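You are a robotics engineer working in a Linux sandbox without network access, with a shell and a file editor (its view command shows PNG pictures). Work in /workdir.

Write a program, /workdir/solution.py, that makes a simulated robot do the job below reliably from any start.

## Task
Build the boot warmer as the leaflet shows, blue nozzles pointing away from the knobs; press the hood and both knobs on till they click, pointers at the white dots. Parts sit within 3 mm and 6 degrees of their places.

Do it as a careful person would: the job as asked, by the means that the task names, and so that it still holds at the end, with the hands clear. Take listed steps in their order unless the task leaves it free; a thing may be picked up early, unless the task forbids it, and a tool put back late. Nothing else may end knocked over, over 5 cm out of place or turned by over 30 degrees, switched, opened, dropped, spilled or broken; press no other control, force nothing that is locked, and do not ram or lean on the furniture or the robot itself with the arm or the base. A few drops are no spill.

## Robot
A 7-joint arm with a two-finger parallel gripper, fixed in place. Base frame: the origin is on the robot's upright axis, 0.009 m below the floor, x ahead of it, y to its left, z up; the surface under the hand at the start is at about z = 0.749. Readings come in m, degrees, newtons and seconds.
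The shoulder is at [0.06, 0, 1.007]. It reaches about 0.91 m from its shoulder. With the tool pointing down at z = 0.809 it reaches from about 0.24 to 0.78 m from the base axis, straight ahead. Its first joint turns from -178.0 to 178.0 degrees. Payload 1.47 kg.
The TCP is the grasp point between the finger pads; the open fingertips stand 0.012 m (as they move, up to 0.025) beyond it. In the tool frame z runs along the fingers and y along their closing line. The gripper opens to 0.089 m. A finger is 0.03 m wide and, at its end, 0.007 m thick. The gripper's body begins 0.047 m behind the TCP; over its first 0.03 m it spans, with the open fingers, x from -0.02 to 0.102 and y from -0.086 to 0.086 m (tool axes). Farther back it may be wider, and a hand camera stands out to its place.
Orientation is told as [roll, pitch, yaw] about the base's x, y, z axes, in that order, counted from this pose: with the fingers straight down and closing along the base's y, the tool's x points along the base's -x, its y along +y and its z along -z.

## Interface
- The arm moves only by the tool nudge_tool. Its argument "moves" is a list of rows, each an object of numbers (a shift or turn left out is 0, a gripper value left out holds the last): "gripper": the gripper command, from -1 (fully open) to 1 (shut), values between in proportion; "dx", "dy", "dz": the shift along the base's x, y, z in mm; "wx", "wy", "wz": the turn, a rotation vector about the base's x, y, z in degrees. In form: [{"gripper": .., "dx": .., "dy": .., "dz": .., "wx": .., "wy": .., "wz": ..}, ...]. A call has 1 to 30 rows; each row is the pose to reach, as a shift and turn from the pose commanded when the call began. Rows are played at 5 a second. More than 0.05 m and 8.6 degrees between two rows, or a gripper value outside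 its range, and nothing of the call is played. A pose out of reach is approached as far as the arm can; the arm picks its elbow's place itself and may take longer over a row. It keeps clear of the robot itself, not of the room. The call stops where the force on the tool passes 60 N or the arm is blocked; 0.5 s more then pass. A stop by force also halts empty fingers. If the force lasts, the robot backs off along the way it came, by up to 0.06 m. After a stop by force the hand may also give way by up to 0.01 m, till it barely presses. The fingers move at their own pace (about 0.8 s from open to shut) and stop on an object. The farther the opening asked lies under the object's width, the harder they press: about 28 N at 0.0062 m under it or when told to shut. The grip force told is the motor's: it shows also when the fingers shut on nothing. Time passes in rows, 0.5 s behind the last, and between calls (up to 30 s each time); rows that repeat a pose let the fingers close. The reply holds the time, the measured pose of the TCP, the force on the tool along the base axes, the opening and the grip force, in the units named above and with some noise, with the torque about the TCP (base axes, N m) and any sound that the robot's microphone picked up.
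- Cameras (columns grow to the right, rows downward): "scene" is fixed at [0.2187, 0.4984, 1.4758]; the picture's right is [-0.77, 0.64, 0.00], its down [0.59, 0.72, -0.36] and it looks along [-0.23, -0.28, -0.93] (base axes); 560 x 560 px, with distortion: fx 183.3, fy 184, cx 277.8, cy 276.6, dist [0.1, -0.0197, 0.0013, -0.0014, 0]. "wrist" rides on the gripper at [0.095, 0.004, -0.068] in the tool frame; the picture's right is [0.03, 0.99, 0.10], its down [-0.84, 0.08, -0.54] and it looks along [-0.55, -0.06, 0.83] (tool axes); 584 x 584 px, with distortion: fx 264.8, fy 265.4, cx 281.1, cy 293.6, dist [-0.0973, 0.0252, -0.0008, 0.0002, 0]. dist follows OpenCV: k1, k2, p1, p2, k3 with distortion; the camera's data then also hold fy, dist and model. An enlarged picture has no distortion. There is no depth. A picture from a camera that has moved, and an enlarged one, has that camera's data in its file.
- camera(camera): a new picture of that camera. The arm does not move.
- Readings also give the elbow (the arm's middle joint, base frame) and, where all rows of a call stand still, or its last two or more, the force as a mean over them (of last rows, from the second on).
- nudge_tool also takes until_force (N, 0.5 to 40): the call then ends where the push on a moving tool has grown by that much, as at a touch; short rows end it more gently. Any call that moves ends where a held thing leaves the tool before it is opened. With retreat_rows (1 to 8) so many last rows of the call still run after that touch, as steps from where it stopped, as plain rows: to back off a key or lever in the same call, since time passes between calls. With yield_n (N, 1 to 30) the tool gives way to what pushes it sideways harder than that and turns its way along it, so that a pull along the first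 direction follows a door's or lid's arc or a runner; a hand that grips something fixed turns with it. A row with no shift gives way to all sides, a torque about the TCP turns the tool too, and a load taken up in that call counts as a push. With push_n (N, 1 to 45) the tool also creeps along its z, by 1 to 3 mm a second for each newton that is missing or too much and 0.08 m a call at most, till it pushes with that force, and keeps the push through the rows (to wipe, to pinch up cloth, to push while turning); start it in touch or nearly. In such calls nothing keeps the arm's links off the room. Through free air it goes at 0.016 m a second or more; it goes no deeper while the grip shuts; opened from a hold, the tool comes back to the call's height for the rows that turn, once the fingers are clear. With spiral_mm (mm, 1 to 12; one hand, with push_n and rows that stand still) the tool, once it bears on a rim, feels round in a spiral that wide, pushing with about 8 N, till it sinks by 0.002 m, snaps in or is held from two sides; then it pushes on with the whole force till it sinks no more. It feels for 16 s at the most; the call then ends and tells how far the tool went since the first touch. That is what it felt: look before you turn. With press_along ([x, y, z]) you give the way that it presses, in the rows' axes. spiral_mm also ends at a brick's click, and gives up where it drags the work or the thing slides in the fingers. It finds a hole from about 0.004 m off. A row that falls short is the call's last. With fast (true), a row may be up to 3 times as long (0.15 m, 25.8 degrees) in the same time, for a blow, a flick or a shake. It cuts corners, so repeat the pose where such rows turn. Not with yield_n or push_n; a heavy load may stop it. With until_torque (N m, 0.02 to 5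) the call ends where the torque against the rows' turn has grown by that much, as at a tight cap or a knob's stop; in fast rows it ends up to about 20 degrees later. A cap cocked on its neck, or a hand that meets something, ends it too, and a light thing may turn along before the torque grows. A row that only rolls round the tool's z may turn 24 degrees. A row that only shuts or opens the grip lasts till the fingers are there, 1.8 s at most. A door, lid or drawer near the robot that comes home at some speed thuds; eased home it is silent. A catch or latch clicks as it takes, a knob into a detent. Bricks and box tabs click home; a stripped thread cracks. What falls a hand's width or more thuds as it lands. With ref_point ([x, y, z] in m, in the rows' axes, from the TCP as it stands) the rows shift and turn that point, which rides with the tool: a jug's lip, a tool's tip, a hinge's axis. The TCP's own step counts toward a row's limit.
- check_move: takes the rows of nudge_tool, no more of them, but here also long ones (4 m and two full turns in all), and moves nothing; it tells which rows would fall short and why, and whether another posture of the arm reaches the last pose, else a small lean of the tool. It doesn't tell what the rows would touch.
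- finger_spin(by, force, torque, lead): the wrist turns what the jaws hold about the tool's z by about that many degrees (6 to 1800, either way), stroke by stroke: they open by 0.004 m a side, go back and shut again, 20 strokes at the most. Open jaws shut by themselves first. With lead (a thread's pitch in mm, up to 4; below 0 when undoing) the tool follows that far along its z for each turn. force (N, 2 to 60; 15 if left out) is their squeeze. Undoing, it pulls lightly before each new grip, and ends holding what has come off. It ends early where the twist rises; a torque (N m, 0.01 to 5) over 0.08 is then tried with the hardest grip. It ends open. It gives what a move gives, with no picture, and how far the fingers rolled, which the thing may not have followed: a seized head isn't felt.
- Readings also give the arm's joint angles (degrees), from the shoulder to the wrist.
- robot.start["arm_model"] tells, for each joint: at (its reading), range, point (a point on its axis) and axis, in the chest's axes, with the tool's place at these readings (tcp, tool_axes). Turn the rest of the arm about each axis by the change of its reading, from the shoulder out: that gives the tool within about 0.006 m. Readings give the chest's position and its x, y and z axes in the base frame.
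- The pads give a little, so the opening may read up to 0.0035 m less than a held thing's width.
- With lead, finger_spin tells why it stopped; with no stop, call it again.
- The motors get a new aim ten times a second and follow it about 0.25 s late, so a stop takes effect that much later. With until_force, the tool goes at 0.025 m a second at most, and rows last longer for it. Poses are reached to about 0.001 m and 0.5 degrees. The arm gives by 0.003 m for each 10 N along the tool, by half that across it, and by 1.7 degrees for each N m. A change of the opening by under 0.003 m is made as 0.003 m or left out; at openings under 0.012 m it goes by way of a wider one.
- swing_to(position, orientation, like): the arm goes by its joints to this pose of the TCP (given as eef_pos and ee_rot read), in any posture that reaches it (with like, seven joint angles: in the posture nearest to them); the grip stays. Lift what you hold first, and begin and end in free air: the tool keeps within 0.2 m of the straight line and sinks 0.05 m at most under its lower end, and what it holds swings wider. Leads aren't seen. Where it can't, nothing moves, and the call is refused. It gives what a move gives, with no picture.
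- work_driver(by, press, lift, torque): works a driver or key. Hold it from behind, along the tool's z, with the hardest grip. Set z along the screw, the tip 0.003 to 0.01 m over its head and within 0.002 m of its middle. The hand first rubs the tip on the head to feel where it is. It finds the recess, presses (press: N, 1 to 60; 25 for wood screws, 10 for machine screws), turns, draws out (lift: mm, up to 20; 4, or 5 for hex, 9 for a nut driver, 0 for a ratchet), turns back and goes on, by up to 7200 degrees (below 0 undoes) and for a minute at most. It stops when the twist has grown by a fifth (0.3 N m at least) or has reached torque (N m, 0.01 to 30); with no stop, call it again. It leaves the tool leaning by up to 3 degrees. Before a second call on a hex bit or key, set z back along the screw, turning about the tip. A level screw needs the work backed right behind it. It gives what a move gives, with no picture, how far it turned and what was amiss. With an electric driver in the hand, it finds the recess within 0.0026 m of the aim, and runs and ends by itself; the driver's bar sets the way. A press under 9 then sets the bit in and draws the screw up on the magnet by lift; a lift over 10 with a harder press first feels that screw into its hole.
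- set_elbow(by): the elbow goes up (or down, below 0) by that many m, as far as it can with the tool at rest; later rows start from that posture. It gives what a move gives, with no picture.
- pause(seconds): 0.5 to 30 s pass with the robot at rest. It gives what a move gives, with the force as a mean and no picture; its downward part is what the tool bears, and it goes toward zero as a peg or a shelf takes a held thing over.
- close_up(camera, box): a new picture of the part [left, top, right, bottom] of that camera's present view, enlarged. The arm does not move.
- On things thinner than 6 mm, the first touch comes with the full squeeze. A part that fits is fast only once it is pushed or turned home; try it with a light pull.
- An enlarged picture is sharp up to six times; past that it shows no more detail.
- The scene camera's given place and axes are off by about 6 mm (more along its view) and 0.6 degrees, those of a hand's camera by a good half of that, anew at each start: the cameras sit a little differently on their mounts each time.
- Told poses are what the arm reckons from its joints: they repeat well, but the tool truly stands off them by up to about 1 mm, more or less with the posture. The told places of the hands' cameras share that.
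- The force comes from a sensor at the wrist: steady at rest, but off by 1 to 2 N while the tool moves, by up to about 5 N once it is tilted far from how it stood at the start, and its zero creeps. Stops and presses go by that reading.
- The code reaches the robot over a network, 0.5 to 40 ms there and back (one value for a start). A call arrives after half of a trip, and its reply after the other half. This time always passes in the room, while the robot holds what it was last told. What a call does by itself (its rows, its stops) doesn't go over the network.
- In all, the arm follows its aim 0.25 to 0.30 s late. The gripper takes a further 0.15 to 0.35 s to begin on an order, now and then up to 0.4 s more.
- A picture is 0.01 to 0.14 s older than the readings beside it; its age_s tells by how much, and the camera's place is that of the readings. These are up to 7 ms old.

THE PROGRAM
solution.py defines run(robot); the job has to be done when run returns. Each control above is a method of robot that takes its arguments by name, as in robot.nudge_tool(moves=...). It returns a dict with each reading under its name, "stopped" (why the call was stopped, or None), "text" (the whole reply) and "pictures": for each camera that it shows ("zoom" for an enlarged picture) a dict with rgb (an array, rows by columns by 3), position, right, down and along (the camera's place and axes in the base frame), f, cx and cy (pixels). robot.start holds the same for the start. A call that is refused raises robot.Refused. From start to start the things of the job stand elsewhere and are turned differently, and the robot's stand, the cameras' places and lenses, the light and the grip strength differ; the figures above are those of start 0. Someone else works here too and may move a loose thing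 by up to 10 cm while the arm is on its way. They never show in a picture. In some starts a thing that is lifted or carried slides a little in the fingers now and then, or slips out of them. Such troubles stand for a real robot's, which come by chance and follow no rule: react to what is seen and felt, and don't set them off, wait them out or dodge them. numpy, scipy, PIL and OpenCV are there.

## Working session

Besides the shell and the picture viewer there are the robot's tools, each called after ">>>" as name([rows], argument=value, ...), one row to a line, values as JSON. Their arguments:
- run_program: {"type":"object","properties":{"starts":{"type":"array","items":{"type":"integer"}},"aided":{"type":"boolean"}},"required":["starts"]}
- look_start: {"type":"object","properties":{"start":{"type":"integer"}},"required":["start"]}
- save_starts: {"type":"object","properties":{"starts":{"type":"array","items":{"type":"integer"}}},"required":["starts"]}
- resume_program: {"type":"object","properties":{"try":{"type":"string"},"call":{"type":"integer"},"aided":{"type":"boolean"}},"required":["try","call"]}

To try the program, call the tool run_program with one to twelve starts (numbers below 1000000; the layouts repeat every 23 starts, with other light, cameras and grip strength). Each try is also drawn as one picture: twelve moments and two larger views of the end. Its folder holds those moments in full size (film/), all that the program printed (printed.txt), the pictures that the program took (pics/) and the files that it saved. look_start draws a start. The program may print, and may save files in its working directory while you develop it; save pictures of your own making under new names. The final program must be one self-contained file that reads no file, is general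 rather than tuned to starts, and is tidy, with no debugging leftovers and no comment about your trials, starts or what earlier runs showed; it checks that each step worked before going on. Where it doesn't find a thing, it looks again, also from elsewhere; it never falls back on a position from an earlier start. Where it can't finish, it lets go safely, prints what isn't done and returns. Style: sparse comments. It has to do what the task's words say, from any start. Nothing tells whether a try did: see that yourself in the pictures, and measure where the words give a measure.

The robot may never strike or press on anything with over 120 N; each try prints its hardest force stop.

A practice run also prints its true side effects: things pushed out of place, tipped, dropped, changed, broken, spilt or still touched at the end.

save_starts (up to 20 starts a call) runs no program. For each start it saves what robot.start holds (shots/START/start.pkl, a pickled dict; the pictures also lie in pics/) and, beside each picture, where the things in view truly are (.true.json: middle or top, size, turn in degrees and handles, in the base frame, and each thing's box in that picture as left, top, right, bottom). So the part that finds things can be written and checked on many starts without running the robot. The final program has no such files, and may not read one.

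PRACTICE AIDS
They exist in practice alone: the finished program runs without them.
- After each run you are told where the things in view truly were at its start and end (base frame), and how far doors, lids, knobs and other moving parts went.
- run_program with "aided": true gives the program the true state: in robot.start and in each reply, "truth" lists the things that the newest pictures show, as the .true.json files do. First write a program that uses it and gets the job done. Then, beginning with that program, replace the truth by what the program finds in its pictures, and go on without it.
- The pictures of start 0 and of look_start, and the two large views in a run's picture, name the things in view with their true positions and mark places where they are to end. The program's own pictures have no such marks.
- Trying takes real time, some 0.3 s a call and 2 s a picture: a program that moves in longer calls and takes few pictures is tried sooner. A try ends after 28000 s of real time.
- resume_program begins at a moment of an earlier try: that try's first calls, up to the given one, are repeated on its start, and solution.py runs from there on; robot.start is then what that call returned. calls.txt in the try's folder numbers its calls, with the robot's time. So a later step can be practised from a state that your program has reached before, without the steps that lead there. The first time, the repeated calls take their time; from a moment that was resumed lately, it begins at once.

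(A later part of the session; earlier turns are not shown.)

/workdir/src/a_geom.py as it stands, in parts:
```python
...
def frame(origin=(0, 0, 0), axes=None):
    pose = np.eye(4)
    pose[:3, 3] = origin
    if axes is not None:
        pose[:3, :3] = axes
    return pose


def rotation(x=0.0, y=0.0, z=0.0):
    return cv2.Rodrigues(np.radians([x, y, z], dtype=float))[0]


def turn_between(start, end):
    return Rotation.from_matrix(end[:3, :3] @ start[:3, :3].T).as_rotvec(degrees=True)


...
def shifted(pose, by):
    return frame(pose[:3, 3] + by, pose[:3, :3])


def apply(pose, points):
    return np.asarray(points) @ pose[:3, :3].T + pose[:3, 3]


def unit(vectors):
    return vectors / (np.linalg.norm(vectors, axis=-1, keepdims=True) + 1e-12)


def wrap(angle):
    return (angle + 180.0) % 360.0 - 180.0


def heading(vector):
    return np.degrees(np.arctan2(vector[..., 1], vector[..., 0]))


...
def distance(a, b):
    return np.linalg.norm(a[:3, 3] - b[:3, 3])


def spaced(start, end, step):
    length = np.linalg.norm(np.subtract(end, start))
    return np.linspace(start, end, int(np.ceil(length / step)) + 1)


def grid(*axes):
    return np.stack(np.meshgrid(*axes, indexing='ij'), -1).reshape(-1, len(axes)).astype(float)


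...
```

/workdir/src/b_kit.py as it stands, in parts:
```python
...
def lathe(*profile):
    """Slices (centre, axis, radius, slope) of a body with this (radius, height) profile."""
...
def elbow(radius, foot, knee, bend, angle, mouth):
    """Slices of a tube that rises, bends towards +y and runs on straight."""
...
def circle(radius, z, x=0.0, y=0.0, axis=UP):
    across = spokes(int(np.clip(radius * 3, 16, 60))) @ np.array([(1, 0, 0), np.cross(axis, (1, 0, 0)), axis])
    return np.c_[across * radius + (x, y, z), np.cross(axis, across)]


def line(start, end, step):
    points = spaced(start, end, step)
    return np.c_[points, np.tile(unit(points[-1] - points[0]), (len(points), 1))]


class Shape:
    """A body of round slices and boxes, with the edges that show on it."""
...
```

View /workdir/v/a.png

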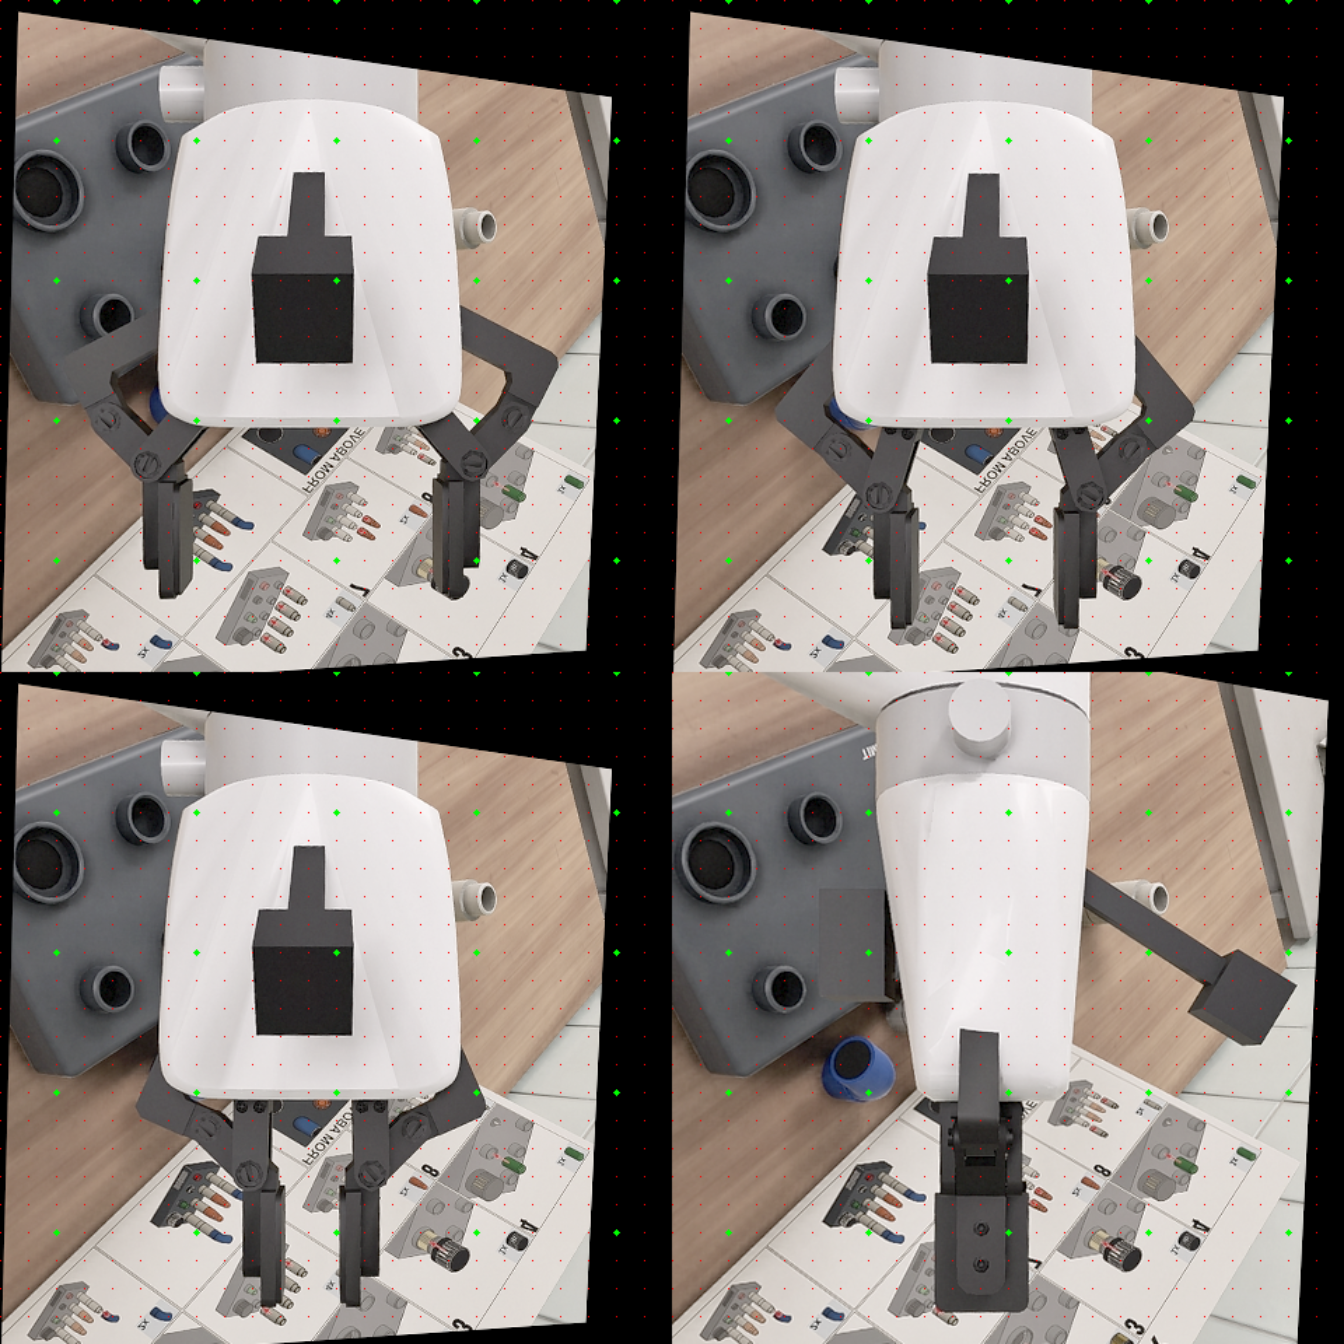

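```bash
cd /workdir
cat >> src/b_kit.py <<'E'
class Kind:
    """A sort of part: its shape, where it can be gripped and how it sits."""

    def __init__(self, name, profile, edges, band, sunk, entry, extra=(), keyed=False, clicks=False):
        self.name = name
        self.shape = Shape(lathe(*profile) + list(extra), edges)
        self.radius = max(r for r, _ in profile)
        self.band = band      # heights between which it is a plain cylinder
        self.sunk = sunk      # how deep it stands in its socket
        self.entry = entry    # height of its foot where it meets its seat
        self.keyed = keyed    # its +y has to point along the base's +y
        self.clicks = clicks
        shape = self.shape
        rings = np.r_[0:len(shape.radii):2, -1]
        self.skin = np.vstack(
            [circle(shape.radii[i], shape.centres[i, 2], 0, shape.centres[i, 1], shape.axes[i])[::2, :3] for i in rings]
            + [shape.centres[[0, -1]]])
        self.height = self.skin[:, 2].max()
        self.middle = np.array([0, 0, self.height / 2])


def make_knob(name):
    profile = [(14.75, 0), (14.75, 16.4), (13.25, 17.9)]
    pointer = [line((x, 2.5, 18), (x, 12.5, 18), 1.0) for x in (-1.4, 1.4)]
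    return Kind(name, profile, [circle(*p) for p in profile] + pointer, (0, 16.4), 0, 12, keyed=True, clicks=True)


def make_boot():
    tube = elbow(17.35, 26, 26, 26, 70, 20)
    _, y, z, *axis = tube[-1][:6]
    edges = [circle(19, 0), circle(19, 26)] + [circle(r, z, 0, y, np.array(axis)) for r in (14.6, 17.35)]
    return Kind('boot nozzle', [(19, 0), (19, 26)], edges, (0, 26), 0, 18, extra=tube, keyed=True)


def circles(*pairs):
    return [circle(*pair) for pair in pairs]


FILTER = Kind('air filter', [(19, 0), (19.9, 1), (19.9, 35), (19, 36)],
              circles((19.9, 1), (19.9, 32), (19.9, 35)), (1, 35), 13, 13)
HOOD = Kind('filter hood', [(27.9, 0), (27.9, 40), (25.95, 42)],
            circles((27.9, 0), (27.9, 40), (25.95, 42)), (0, 40), 0, 36, clicks=True)
CARTRIDGE = Kind('scent cartridge', [(11.92, 0), (11.92, 36), (9.95, 38)],
                 circles((11.92, 0), (11.92, 36), (9.95, 38)), (0, 36), 15, 15)
TIMER = make_knob('timer knob')
HEAT = make_knob('heat knob')
PIPE = Kind('air pipe', [(19, 0), (19, 75), (14.6, 75), (14.6, 91.5), (13.1, 93)],
            circles((19, 0), (19, 75), (14.6, 91.5), (11.38, 93)), (0, 75), 0, 18)
GLOVE = Kind('glove nozzle', [(18.92, 0), (18.92, 24), (12.15, 73), (7.95, 81)],
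             circles((18.92, 0), (18.92, 24), (7.95, 81)), (0, 24), 0, 18)
BOOT = make_boot()

DECK = 56.0
PIPE_STEP = 75.0
SPIGOTS = (-105, -35, 35, 105)

# The leaflet's steps; each is a list of (kind, seat on the base).
STEPS = [
    [(FILTER, (-105, -42, DECK))],
    [(HOOD, (-105, -42, DECK))],
    [(CARTRIDGE, (-28, -42, DECK))],
    [(TIMER, (48, -42, DECK)), (HEAT, (113, -42, DECK))],
    [(PIPE, (x, 42, DECK)) for x in SPIGOTS],
    [(GLOVE, (x, 42, DECK + PIPE_STEP)) for x in SPIGOTS[1:3]],
    [(PIPE, (x, 42, DECK + PIPE_STEP)) for x in SPIGOTS[::3]],
    [(BOOT, (x, 42, DECK + 2 * PIPE_STEP)) for x in SPIGOTS[::3]],
]
KINDS = [kind for step in STEPS for kind, _ in step]

# Round things on the deck: x, y, outer radius, top.
BOSSES = [(x, 42, 14.6, 74) for x in SPIGOTS] + [(-105, -42, 24, 68), (-28, -42, 16, 70), (48, -42, 3, 68), (113, -42, 3, 68)]


def make_base(with_body):
    edges = [circle(11.35, 74, x, 42) for x in SPIGOTS]
    edges += [circle(14.85, 56, -105, -42), circle(20.55, 65.8, -105, -42), circle(12.5, 69.3, -28, -42)]
    for x in (48, 113):
        edges += [circle(11.9, 56.3, x, -42), circle(3.03, 56.45, x, -20), circle(3.03, 66.6, x, -42)]
    slices = [(x, y, z, 0, 0, 1, r, 1e3) for x, y, r, top in BOSSES[6:] for z in range(57, top - 2)]
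    if with_body:
        corners = [(-148.5, -83.5), (148.5, -83.5), (148.5, 83.5), (-148.5, 83.5)]
        edges += [line((*a, z), (*b, z), 5.0) for a, b in zip(corners, np.roll(corners, 1, 0)) for z in (0, 54.5)]
    return Shape(slices, edges, [[(-148.5, -83.5, 0), (148.5, 83.5, 54.5)]])


BASE_MARKS = make_base(False)
BASE_BODY = make_base(True)


E
cat > src/d_arm.py <<'E'
# ---------------------------------------------------------------- the arm

FULL_OPENING = 0.0888
PAD_LENGTH = 0.038
PAD_HALF_WIDTH = 0.015


class Trouble(Exception):
    """A step went wrong; the job goes on after a fresh look."""


class Dropped(Trouble):
    pass


def fingertip(opening):
    """How far the fingertips stand beyond the TCP; they swing forward as they close."""
    return np.sqrt(0.055 ** 2 - (opening / 2 - 0.009) ** 2) - 0.030


def hand_boxes(opening, closed=None):
    """Boxes round the +y half of the hand, for all openings from this one down to closed."""
    closed = opening if closed is None else closed
    inner, a = closed / 2 / MM, opening / 2 / MM
    tip = fingertip(closed) / MM
    knuckle = 54 + 0.75 * a
    return MM * np.array([
        [(-15.5, inner, tip - 42), (15.5, a + 7, tip)],
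        [(-9, inner + 2, tip - 44), (9, a + 14, tip - 10)],
        [(-14, inner + 4, tip - 54), (14, a + 23, tip - 42)],
        [(-14, min(inner + 4, 17), tip - 68), (14, a + 35, tip - 54)],
        [(-8, 20, -90), (8, knuckle, -33 - 0.45 * inner)],
        [(-24, 0, -80), (24, 53, -47)],
        [(-38, 0, -200), (38, 55, -80)],
        [(-58, 0, -126), (-30, 30, -80)],
        [(70, 0, -104), (122, 24, -60)],
        [(30, 0, -132), (80, 12, -88)]])


def box_distance(boxes, points):
    outside = np.maximum(boxes[:, 0] - points[:, None], points[:, None] - boxes[:, 1])
    return np.linalg.norm(np.maximum(outside, 0), axis=2) + np.minimum(outside.max(2), 0)


def box_corners(boxes):
    """Corners of each box and of its mirror image in y."""
    pick = grid((0, 1), (0, 1), (0, 1)).astype(bool)
    corners = np.where(pick, boxes[:, None, 1], boxes[:, None, 0])
    return np.concatenate([corners, corners * (1, -1, 1)])


def tool_axes(facing, lean=0.0):
    """Fingers down and the camera looking towards facing; the fingers lean that way too."""
    return rotation(z=facing) @ rotation(y=-lean) @ DOWN_AXES


class Kinematics:
    def __init__(self, start):
        model = start['arm_model']
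        chest = frame(start['chest position'], np.transpose(start['chest axes']))
        self.zero = np.array(model['at'])
        self.limits = np.array(model['range']) + (8, -8)
        self.limits[3, 0] = 38
        self.points = apply(chest, model['point'])
        self.axes = unit(np.array(model['axis']) @ chest[:3, :3].T)
        self.tool = chest @ frame(model['tcp'], np.transpose(model['tool_axes']))
        self.shoulder = self.points[1]

    def polar(self, points):
        flat = (points - self.shoulder)[..., :2]
        return np.linalg.norm(flat, axis=-1), heading(flat)

    def point_at(self, radius, bearing, z):
        return np.r_[self.shoulder[:2], z] + radius * rotation(z=bearing)[:, 0]

    def forward(self, joints):
        """Tool poses, joint points and joint axes for rows of joint angles."""
        chain = np.tile(np.eye(4), (len(joints), 1, 1))
        link = chain.copy()
        points, axes = [], []
        for point, axis, angle in zip(self.points, self.axes, np.radians(joints - self.zero).T):
            points.append(chain[:, :3, :3] @ point + chain[:, :3, 3])
            axes.append(chain[:, :3, :3] @ axis)
            link[:, :3, :3] = Rotation.from_rotvec(angle[:, None] * axis).as_matrix()
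            link[:, :3, 3] = point - link[:, :3, :3] @ point
            chain = chain @ link
        return chain @ self.tool, np.stack(points, 1), np.stack(axes, 1)

    def solve(self, poses):
        """Elbow-up joint angles for the poses, and how awkward they are (inf: out of reach)."""
        poses = np.reshape(poses, (-1, 4, 4))
        _, bearing = self.polar(poses[:, :3, 3] - 0.25 * poses[:, :3, 2])
        joints = np.tile([0.0, 5, 0, 115, 0, 60, 0], (len(poses), 1))
        joints[:, 0] = bearing
        joints[:, 6] = wrap(bearing - heading(poses[:, :3, 1]) - 90)
        freedom = np.array([1, 1, 0.03, 1, 1, 1, 1])
        miss = np.ones(len(poses))
        for _ in range(30):
            busy = miss > 1e-4
            if not busy.any():
                break
            now, points, axes = self.forward(joints[busy])
            turn = Rotation.from_matrix(poses[busy, :3, :3] @ now[:, :3, :3].transpose(0, 2, 1)).as_rotvec()
            error = np.c_[poses[busy, :3, 3] - now[:, :3, 3], 0.3 * turn]
            miss[busy] = np.linalg.norm(error, axis=1)
            slope = np.concatenate([np.cross(axes, now[:, None, :3, 3] - points), 0.3 * axes], 2)
            weighted = slope * freedom[:, None]
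            normal = slope.transpose(0, 2, 1) @ weighted + 2e-5 * np.eye(6)
            step = np.degrees(weighted @ np.linalg.solve(normal, error[..., None]))[..., 0]
            joints[busy] += step / np.maximum(1, abs(step).max(1, keepdims=True) / 25)
            joints[:, 3] = np.maximum(joints[:, 3], 30)
        joints[:, 6] = wrap(joints[:, 6])
        spare = np.minimum(joints - self.limits[:, 0], self.limits[:, 1] - joints).min(1)
        strain = (np.maximum(0, 1 - spare / 20) + np.maximum(0, abs(joints[:, 4]) - 45) / 45
                  + np.maximum(0, 1 - joints[:, 5] / 15).clip(0, 1) / 2)
        return joints, np.where((miss < 1e-3) & (spare > 0) & (abs(joints[:, 4]) < 115), strain, np.inf)


class Arm:
    """Motion, gripper and readings."""

    def __init__(self, robot):
        self.robot = robot
        self.kin = Kinematics(robot.start)
        self.holding = False
        self.clicked = False
        self.read(robot.start)

    def read(self, reply):
        self.tool = frame(reply['eef_pos'], Rotation.from_euler('xyz', reply['ee_rot'], degrees=True).as_matrix() @ DOWN_AXES)
        self.joints = np.array(reply['joint angles'])
        self.force = np.array(reply.get('mean force', reply['force']))
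        self.opening = reply['opening']
        self.stopped = reply['stopped']
        self.clicked |= 'click' in reply['text']
        if self.holding and (self.opening < 0.012 or 'left the tool' in reply['text']):
            self.holding = False
            raise Dropped('the part slipped out of the fingers')

    def row(self, pose):
        values = np.r_[(pose[:3, 3] - self.tool[:3, 3]) / MM, turn_between(self.tool, pose)]
        return dict(zip(('dx', 'dy', 'dz', 'wx', 'wy', 'wz'), values.tolist()))

    def nudge(self, rows, **options):
        self.read(self.robot.nudge_tool(moves=rows, **options))

    def follow(self, poses, step=0.045, **options):
        """Goes through the poses on straight lines; False if it was stopped."""
        path = [self.tool]
        for pose in poses:
            start, turn = path[-1], turn_between(path[-1], pose)
            count = int(max(distance(start, pose) / step, np.linalg.norm(turn) / 7.8)) + 1
            path += [frame(start[:3, 3] + t * (pose - start)[:3, 3], rotation(*turn * t) @ start[:3, :3])
                     for t in np.arange(1, count + 1) / count]
        path = path[1:]
        while path:
            leg = list(itertools.takewhile(lambda p: np.linalg.norm(turn_between(self.tool, p)) < 120, path[:30]))
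            self.nudge([self.row(pose) for pose in leg], **options)
            if self.stopped or distance(self.tool, leg[-1]) > 0.012:
                return False
            path = path[len(leg):]
        return True

    def move(self, pose, step=0.03):
        if not self.follow([pose], step) or np.linalg.norm(turn_between(self.tool, pose)) > 4:
            raise Trouble('the arm did not get there')

    def settle(self, pose, point=(0, 0, 0), tolerance=0.25 * MM):
        """Trims the pose until this point of the tool stands where it would in that pose."""
        for _ in range(4):
            error = apply(pose, point) - apply(self.tool, point)
            if np.linalg.norm(error[:2]) < tolerance and abs(error[2]) < 3 * tolerance:
                return
            self.nudge([self.row(shifted(self.tool, error))] * 2)

    def swing(self, joints):
        pose = self.kin.forward(joints[None])[0][0]
        angles = Rotation.from_matrix(pose[:3, :3] @ DOWN_AXES).as_euler('xyz', degrees=True)
        try:
            self.read(self.robot.swing_to(position=pose[:3, 3].tolist(), orientation=angles.tolist(), like=joints.tolist()))
        except self.robot.Refused:
            return self.follow(self.kin.forward(spaced(self.joints, joints, 12)[1:])[0])
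        return not self.stopped

    def rest(self):
        self.nudge([{'dz': 0}] * 2)

    def set_opening(self, opening):
        self.holding = False
        if abs(opening - self.opening) > 0.0015:
            self.nudge([{'gripper': float(np.clip(1 - 2 * opening / FULL_OPENING, -1, 1))}])


E
cat > dev/data_run.py <<'E'
import pickle
def run(robot):
    arm=Arm(robot); kin=arm.kin; log=[]; T={}
    def keep(tag,r):
        p=list(r['pictures'].values())[0]; log.append((tag,dict(p,rgb=cv2.imencode('.png',p['rgb'])[1]),arm.joints,arm.opening,r['truth']))
    def go(pose):
        q,st=kin.solve(pose); 
        if not np.isfinite(st[0]): print('unreach'); return False
        for j in spaced(arm.joints,q[0],200)[1:]: arm.swing(j)
        arm.rest(); e=abs(arm.joints-q[0]).max()
        if e>3: print('off',e.round(1))
        return True
    b=robot.start['truth'][0]; c=np.array(b['centre']); r0,b0=kin.polar(c)
    w=robot.start['pictures']['wrist']; mount=np.linalg.inv(arm.tool)@frame(w['position'],np.c_[w['right'],w['down'],w['along']])
    arm.move(shifted(arm.tool,UP*(1.13-arm.tool[2,3])))
    sc=robot.start['pictures']['scene']; side=np.sign(wrap(kin.polar(sc['position'])[1]-b0))
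    for db in (35,0,-35):
        go(frame(kin.point_at(.48,b0+db*side,1.11),tool_axes(b0+db*side+180,-28))); keep('wide',robot.camera(camera='wrist'))
    go(frame(kin.point_at(.3,b0-60*side,1.11),tool_axes(b0-60*side+180,0)))
    keep('scene',robot.camera(camera='scene'))
    for db in (-28,0,28):
        X=kin.point_at(.55,b0+db,.77)-sc['position']; z=X@sc['along']; u=np.array([X@sc['right'],X@sc['down']])/z*sc['f']+(sc['cx'],sc['cy']); h=.3*sc['f']/z; u=np.clip(u,h,560-h)
        keep('szoom',robot.close_up(camera='scene',box=[int(v) for v in np.r_[u-h,u+h]]))
    pickle.dump((robot.start['truth'],{k:v for k,v in robot.start.items() if k!='pictures'},mount,log),open('data.pkl','wb'))
E
cat > dev/build.sh <<'E'
#!/bin/bash
# usage: build.sh [extra dev files]
cd /workdir; cat src/[a-z]_*.py "$@" > solution.py; python3 -c "import solution"
E
chmod +x dev/build.sh; dev/build.sh dev/data_run.py; python3 - <<'E'
from solution import *
import time, json
s=pickle.load(open('shots/5/start.pkl','rb')); k=Kinematics(s)
np.set_printoptions(precision=3,suppress=True,linewidth=160)
print(k.forward(np.array([[37.9, 26.4, -15.4, 96.5, 7.9, 58.5, 10.8],[5.3, -0.9, -10.6, 156.1, 0.0, 24.7, 45.8]]))[0][:,:3,3]*1000, '[586.1 243.3 884.3] [396.2 -30.4 775.4]')
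P=[frame(k.point_at(r,20,.79),tool_axes(20+az,t)) for r in (.25,.5,.85) for az,t in ((180,0),(180,-45),(180,45),(90,45),(20,0))]
t=time.time(); q,st=k.solve(P); print(np.c_[q,st].round(1)); t=time.time(); k.solve(P*60); print(time.time()-t)
D=[]
for i in range(23):
    T=json.load(open(f'shots/{i}/pics/000_scene.true.json'))['things']; r,b=k.polar(np.array([x['centre'] for x in T])); D.append((b[0],(b-b[0]).min(),(b-b[0]).max()))
print(np.round(D).T)
E
```

```text
[[585.511 244.741 884.148]
 [396.824 -30.27  775.381]] [586.1 243.3 884.3] [396.2 -30.4 775.4]
[[ 20.  -21.9   0.  172.7   0.   29.1   0.    1. ]
 [ 20.   41.7   0.1 188.2   0.1 -95.    0.    inf]
 [ 20.   15.8  -0.  133.7   0.   75.4   0.    0. ]
 [ -9.7  -0.5   0.1 157.9  46.   58.8  23.    0.3]
 [ 20.  -21.9  -0.  172.7   0.   29.1 160.    1. ]
 [ 20.   21.   -0.  121.5   0.   37.5   0.    0. ]
 [ 20.   25.7  -0.  151.    0.  -41.6   0.    0.5]
 [ 20.   60.4  -0.   56.8   0.  107.8   0.    0.1]
 [  3.   31.7   0.5 110.5  48.6  64.   40.9   0.1]
 [ 20.   21.   -0.  121.5   0.   37.5 160.    0.6]
 [ 20.   82.5   0.   30.   -0.  434.2   0.    inf]
 [ 20.   73.2  -0.   51.3  -0.   10.5   0.    0.5]
 [ 20.   94.5   0.   30.   -0.  474.6   0.    inf]
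 [  7.  147.5   3.6  30.   91.2 135.8 160.5   inf]
 [ 20.   82.8   0.   30.   -0.  434.5 160.    inf]]
0.06128287315368652
[[ 63.  41.  18.  63.  36.  15.  40.  68.  54.  57.  46.  56.  33.  41. -51.  39.  -4.  57.   3.  36.   1.  51.  47.]
 [-44. -50. -44. -39. -42. -47. -37. -57. -37. -33. -42. -37. -52. -46. -37. -39. -43. -46. -39. -38. -43. -34. -40.]
 [ 40.  38.  40.  34.  41.  43.  45.  35.  38.  30.  43.  39.  40.  44.  35.  39.  50.  37.  32.  35.  47.  38.  46.]]
```

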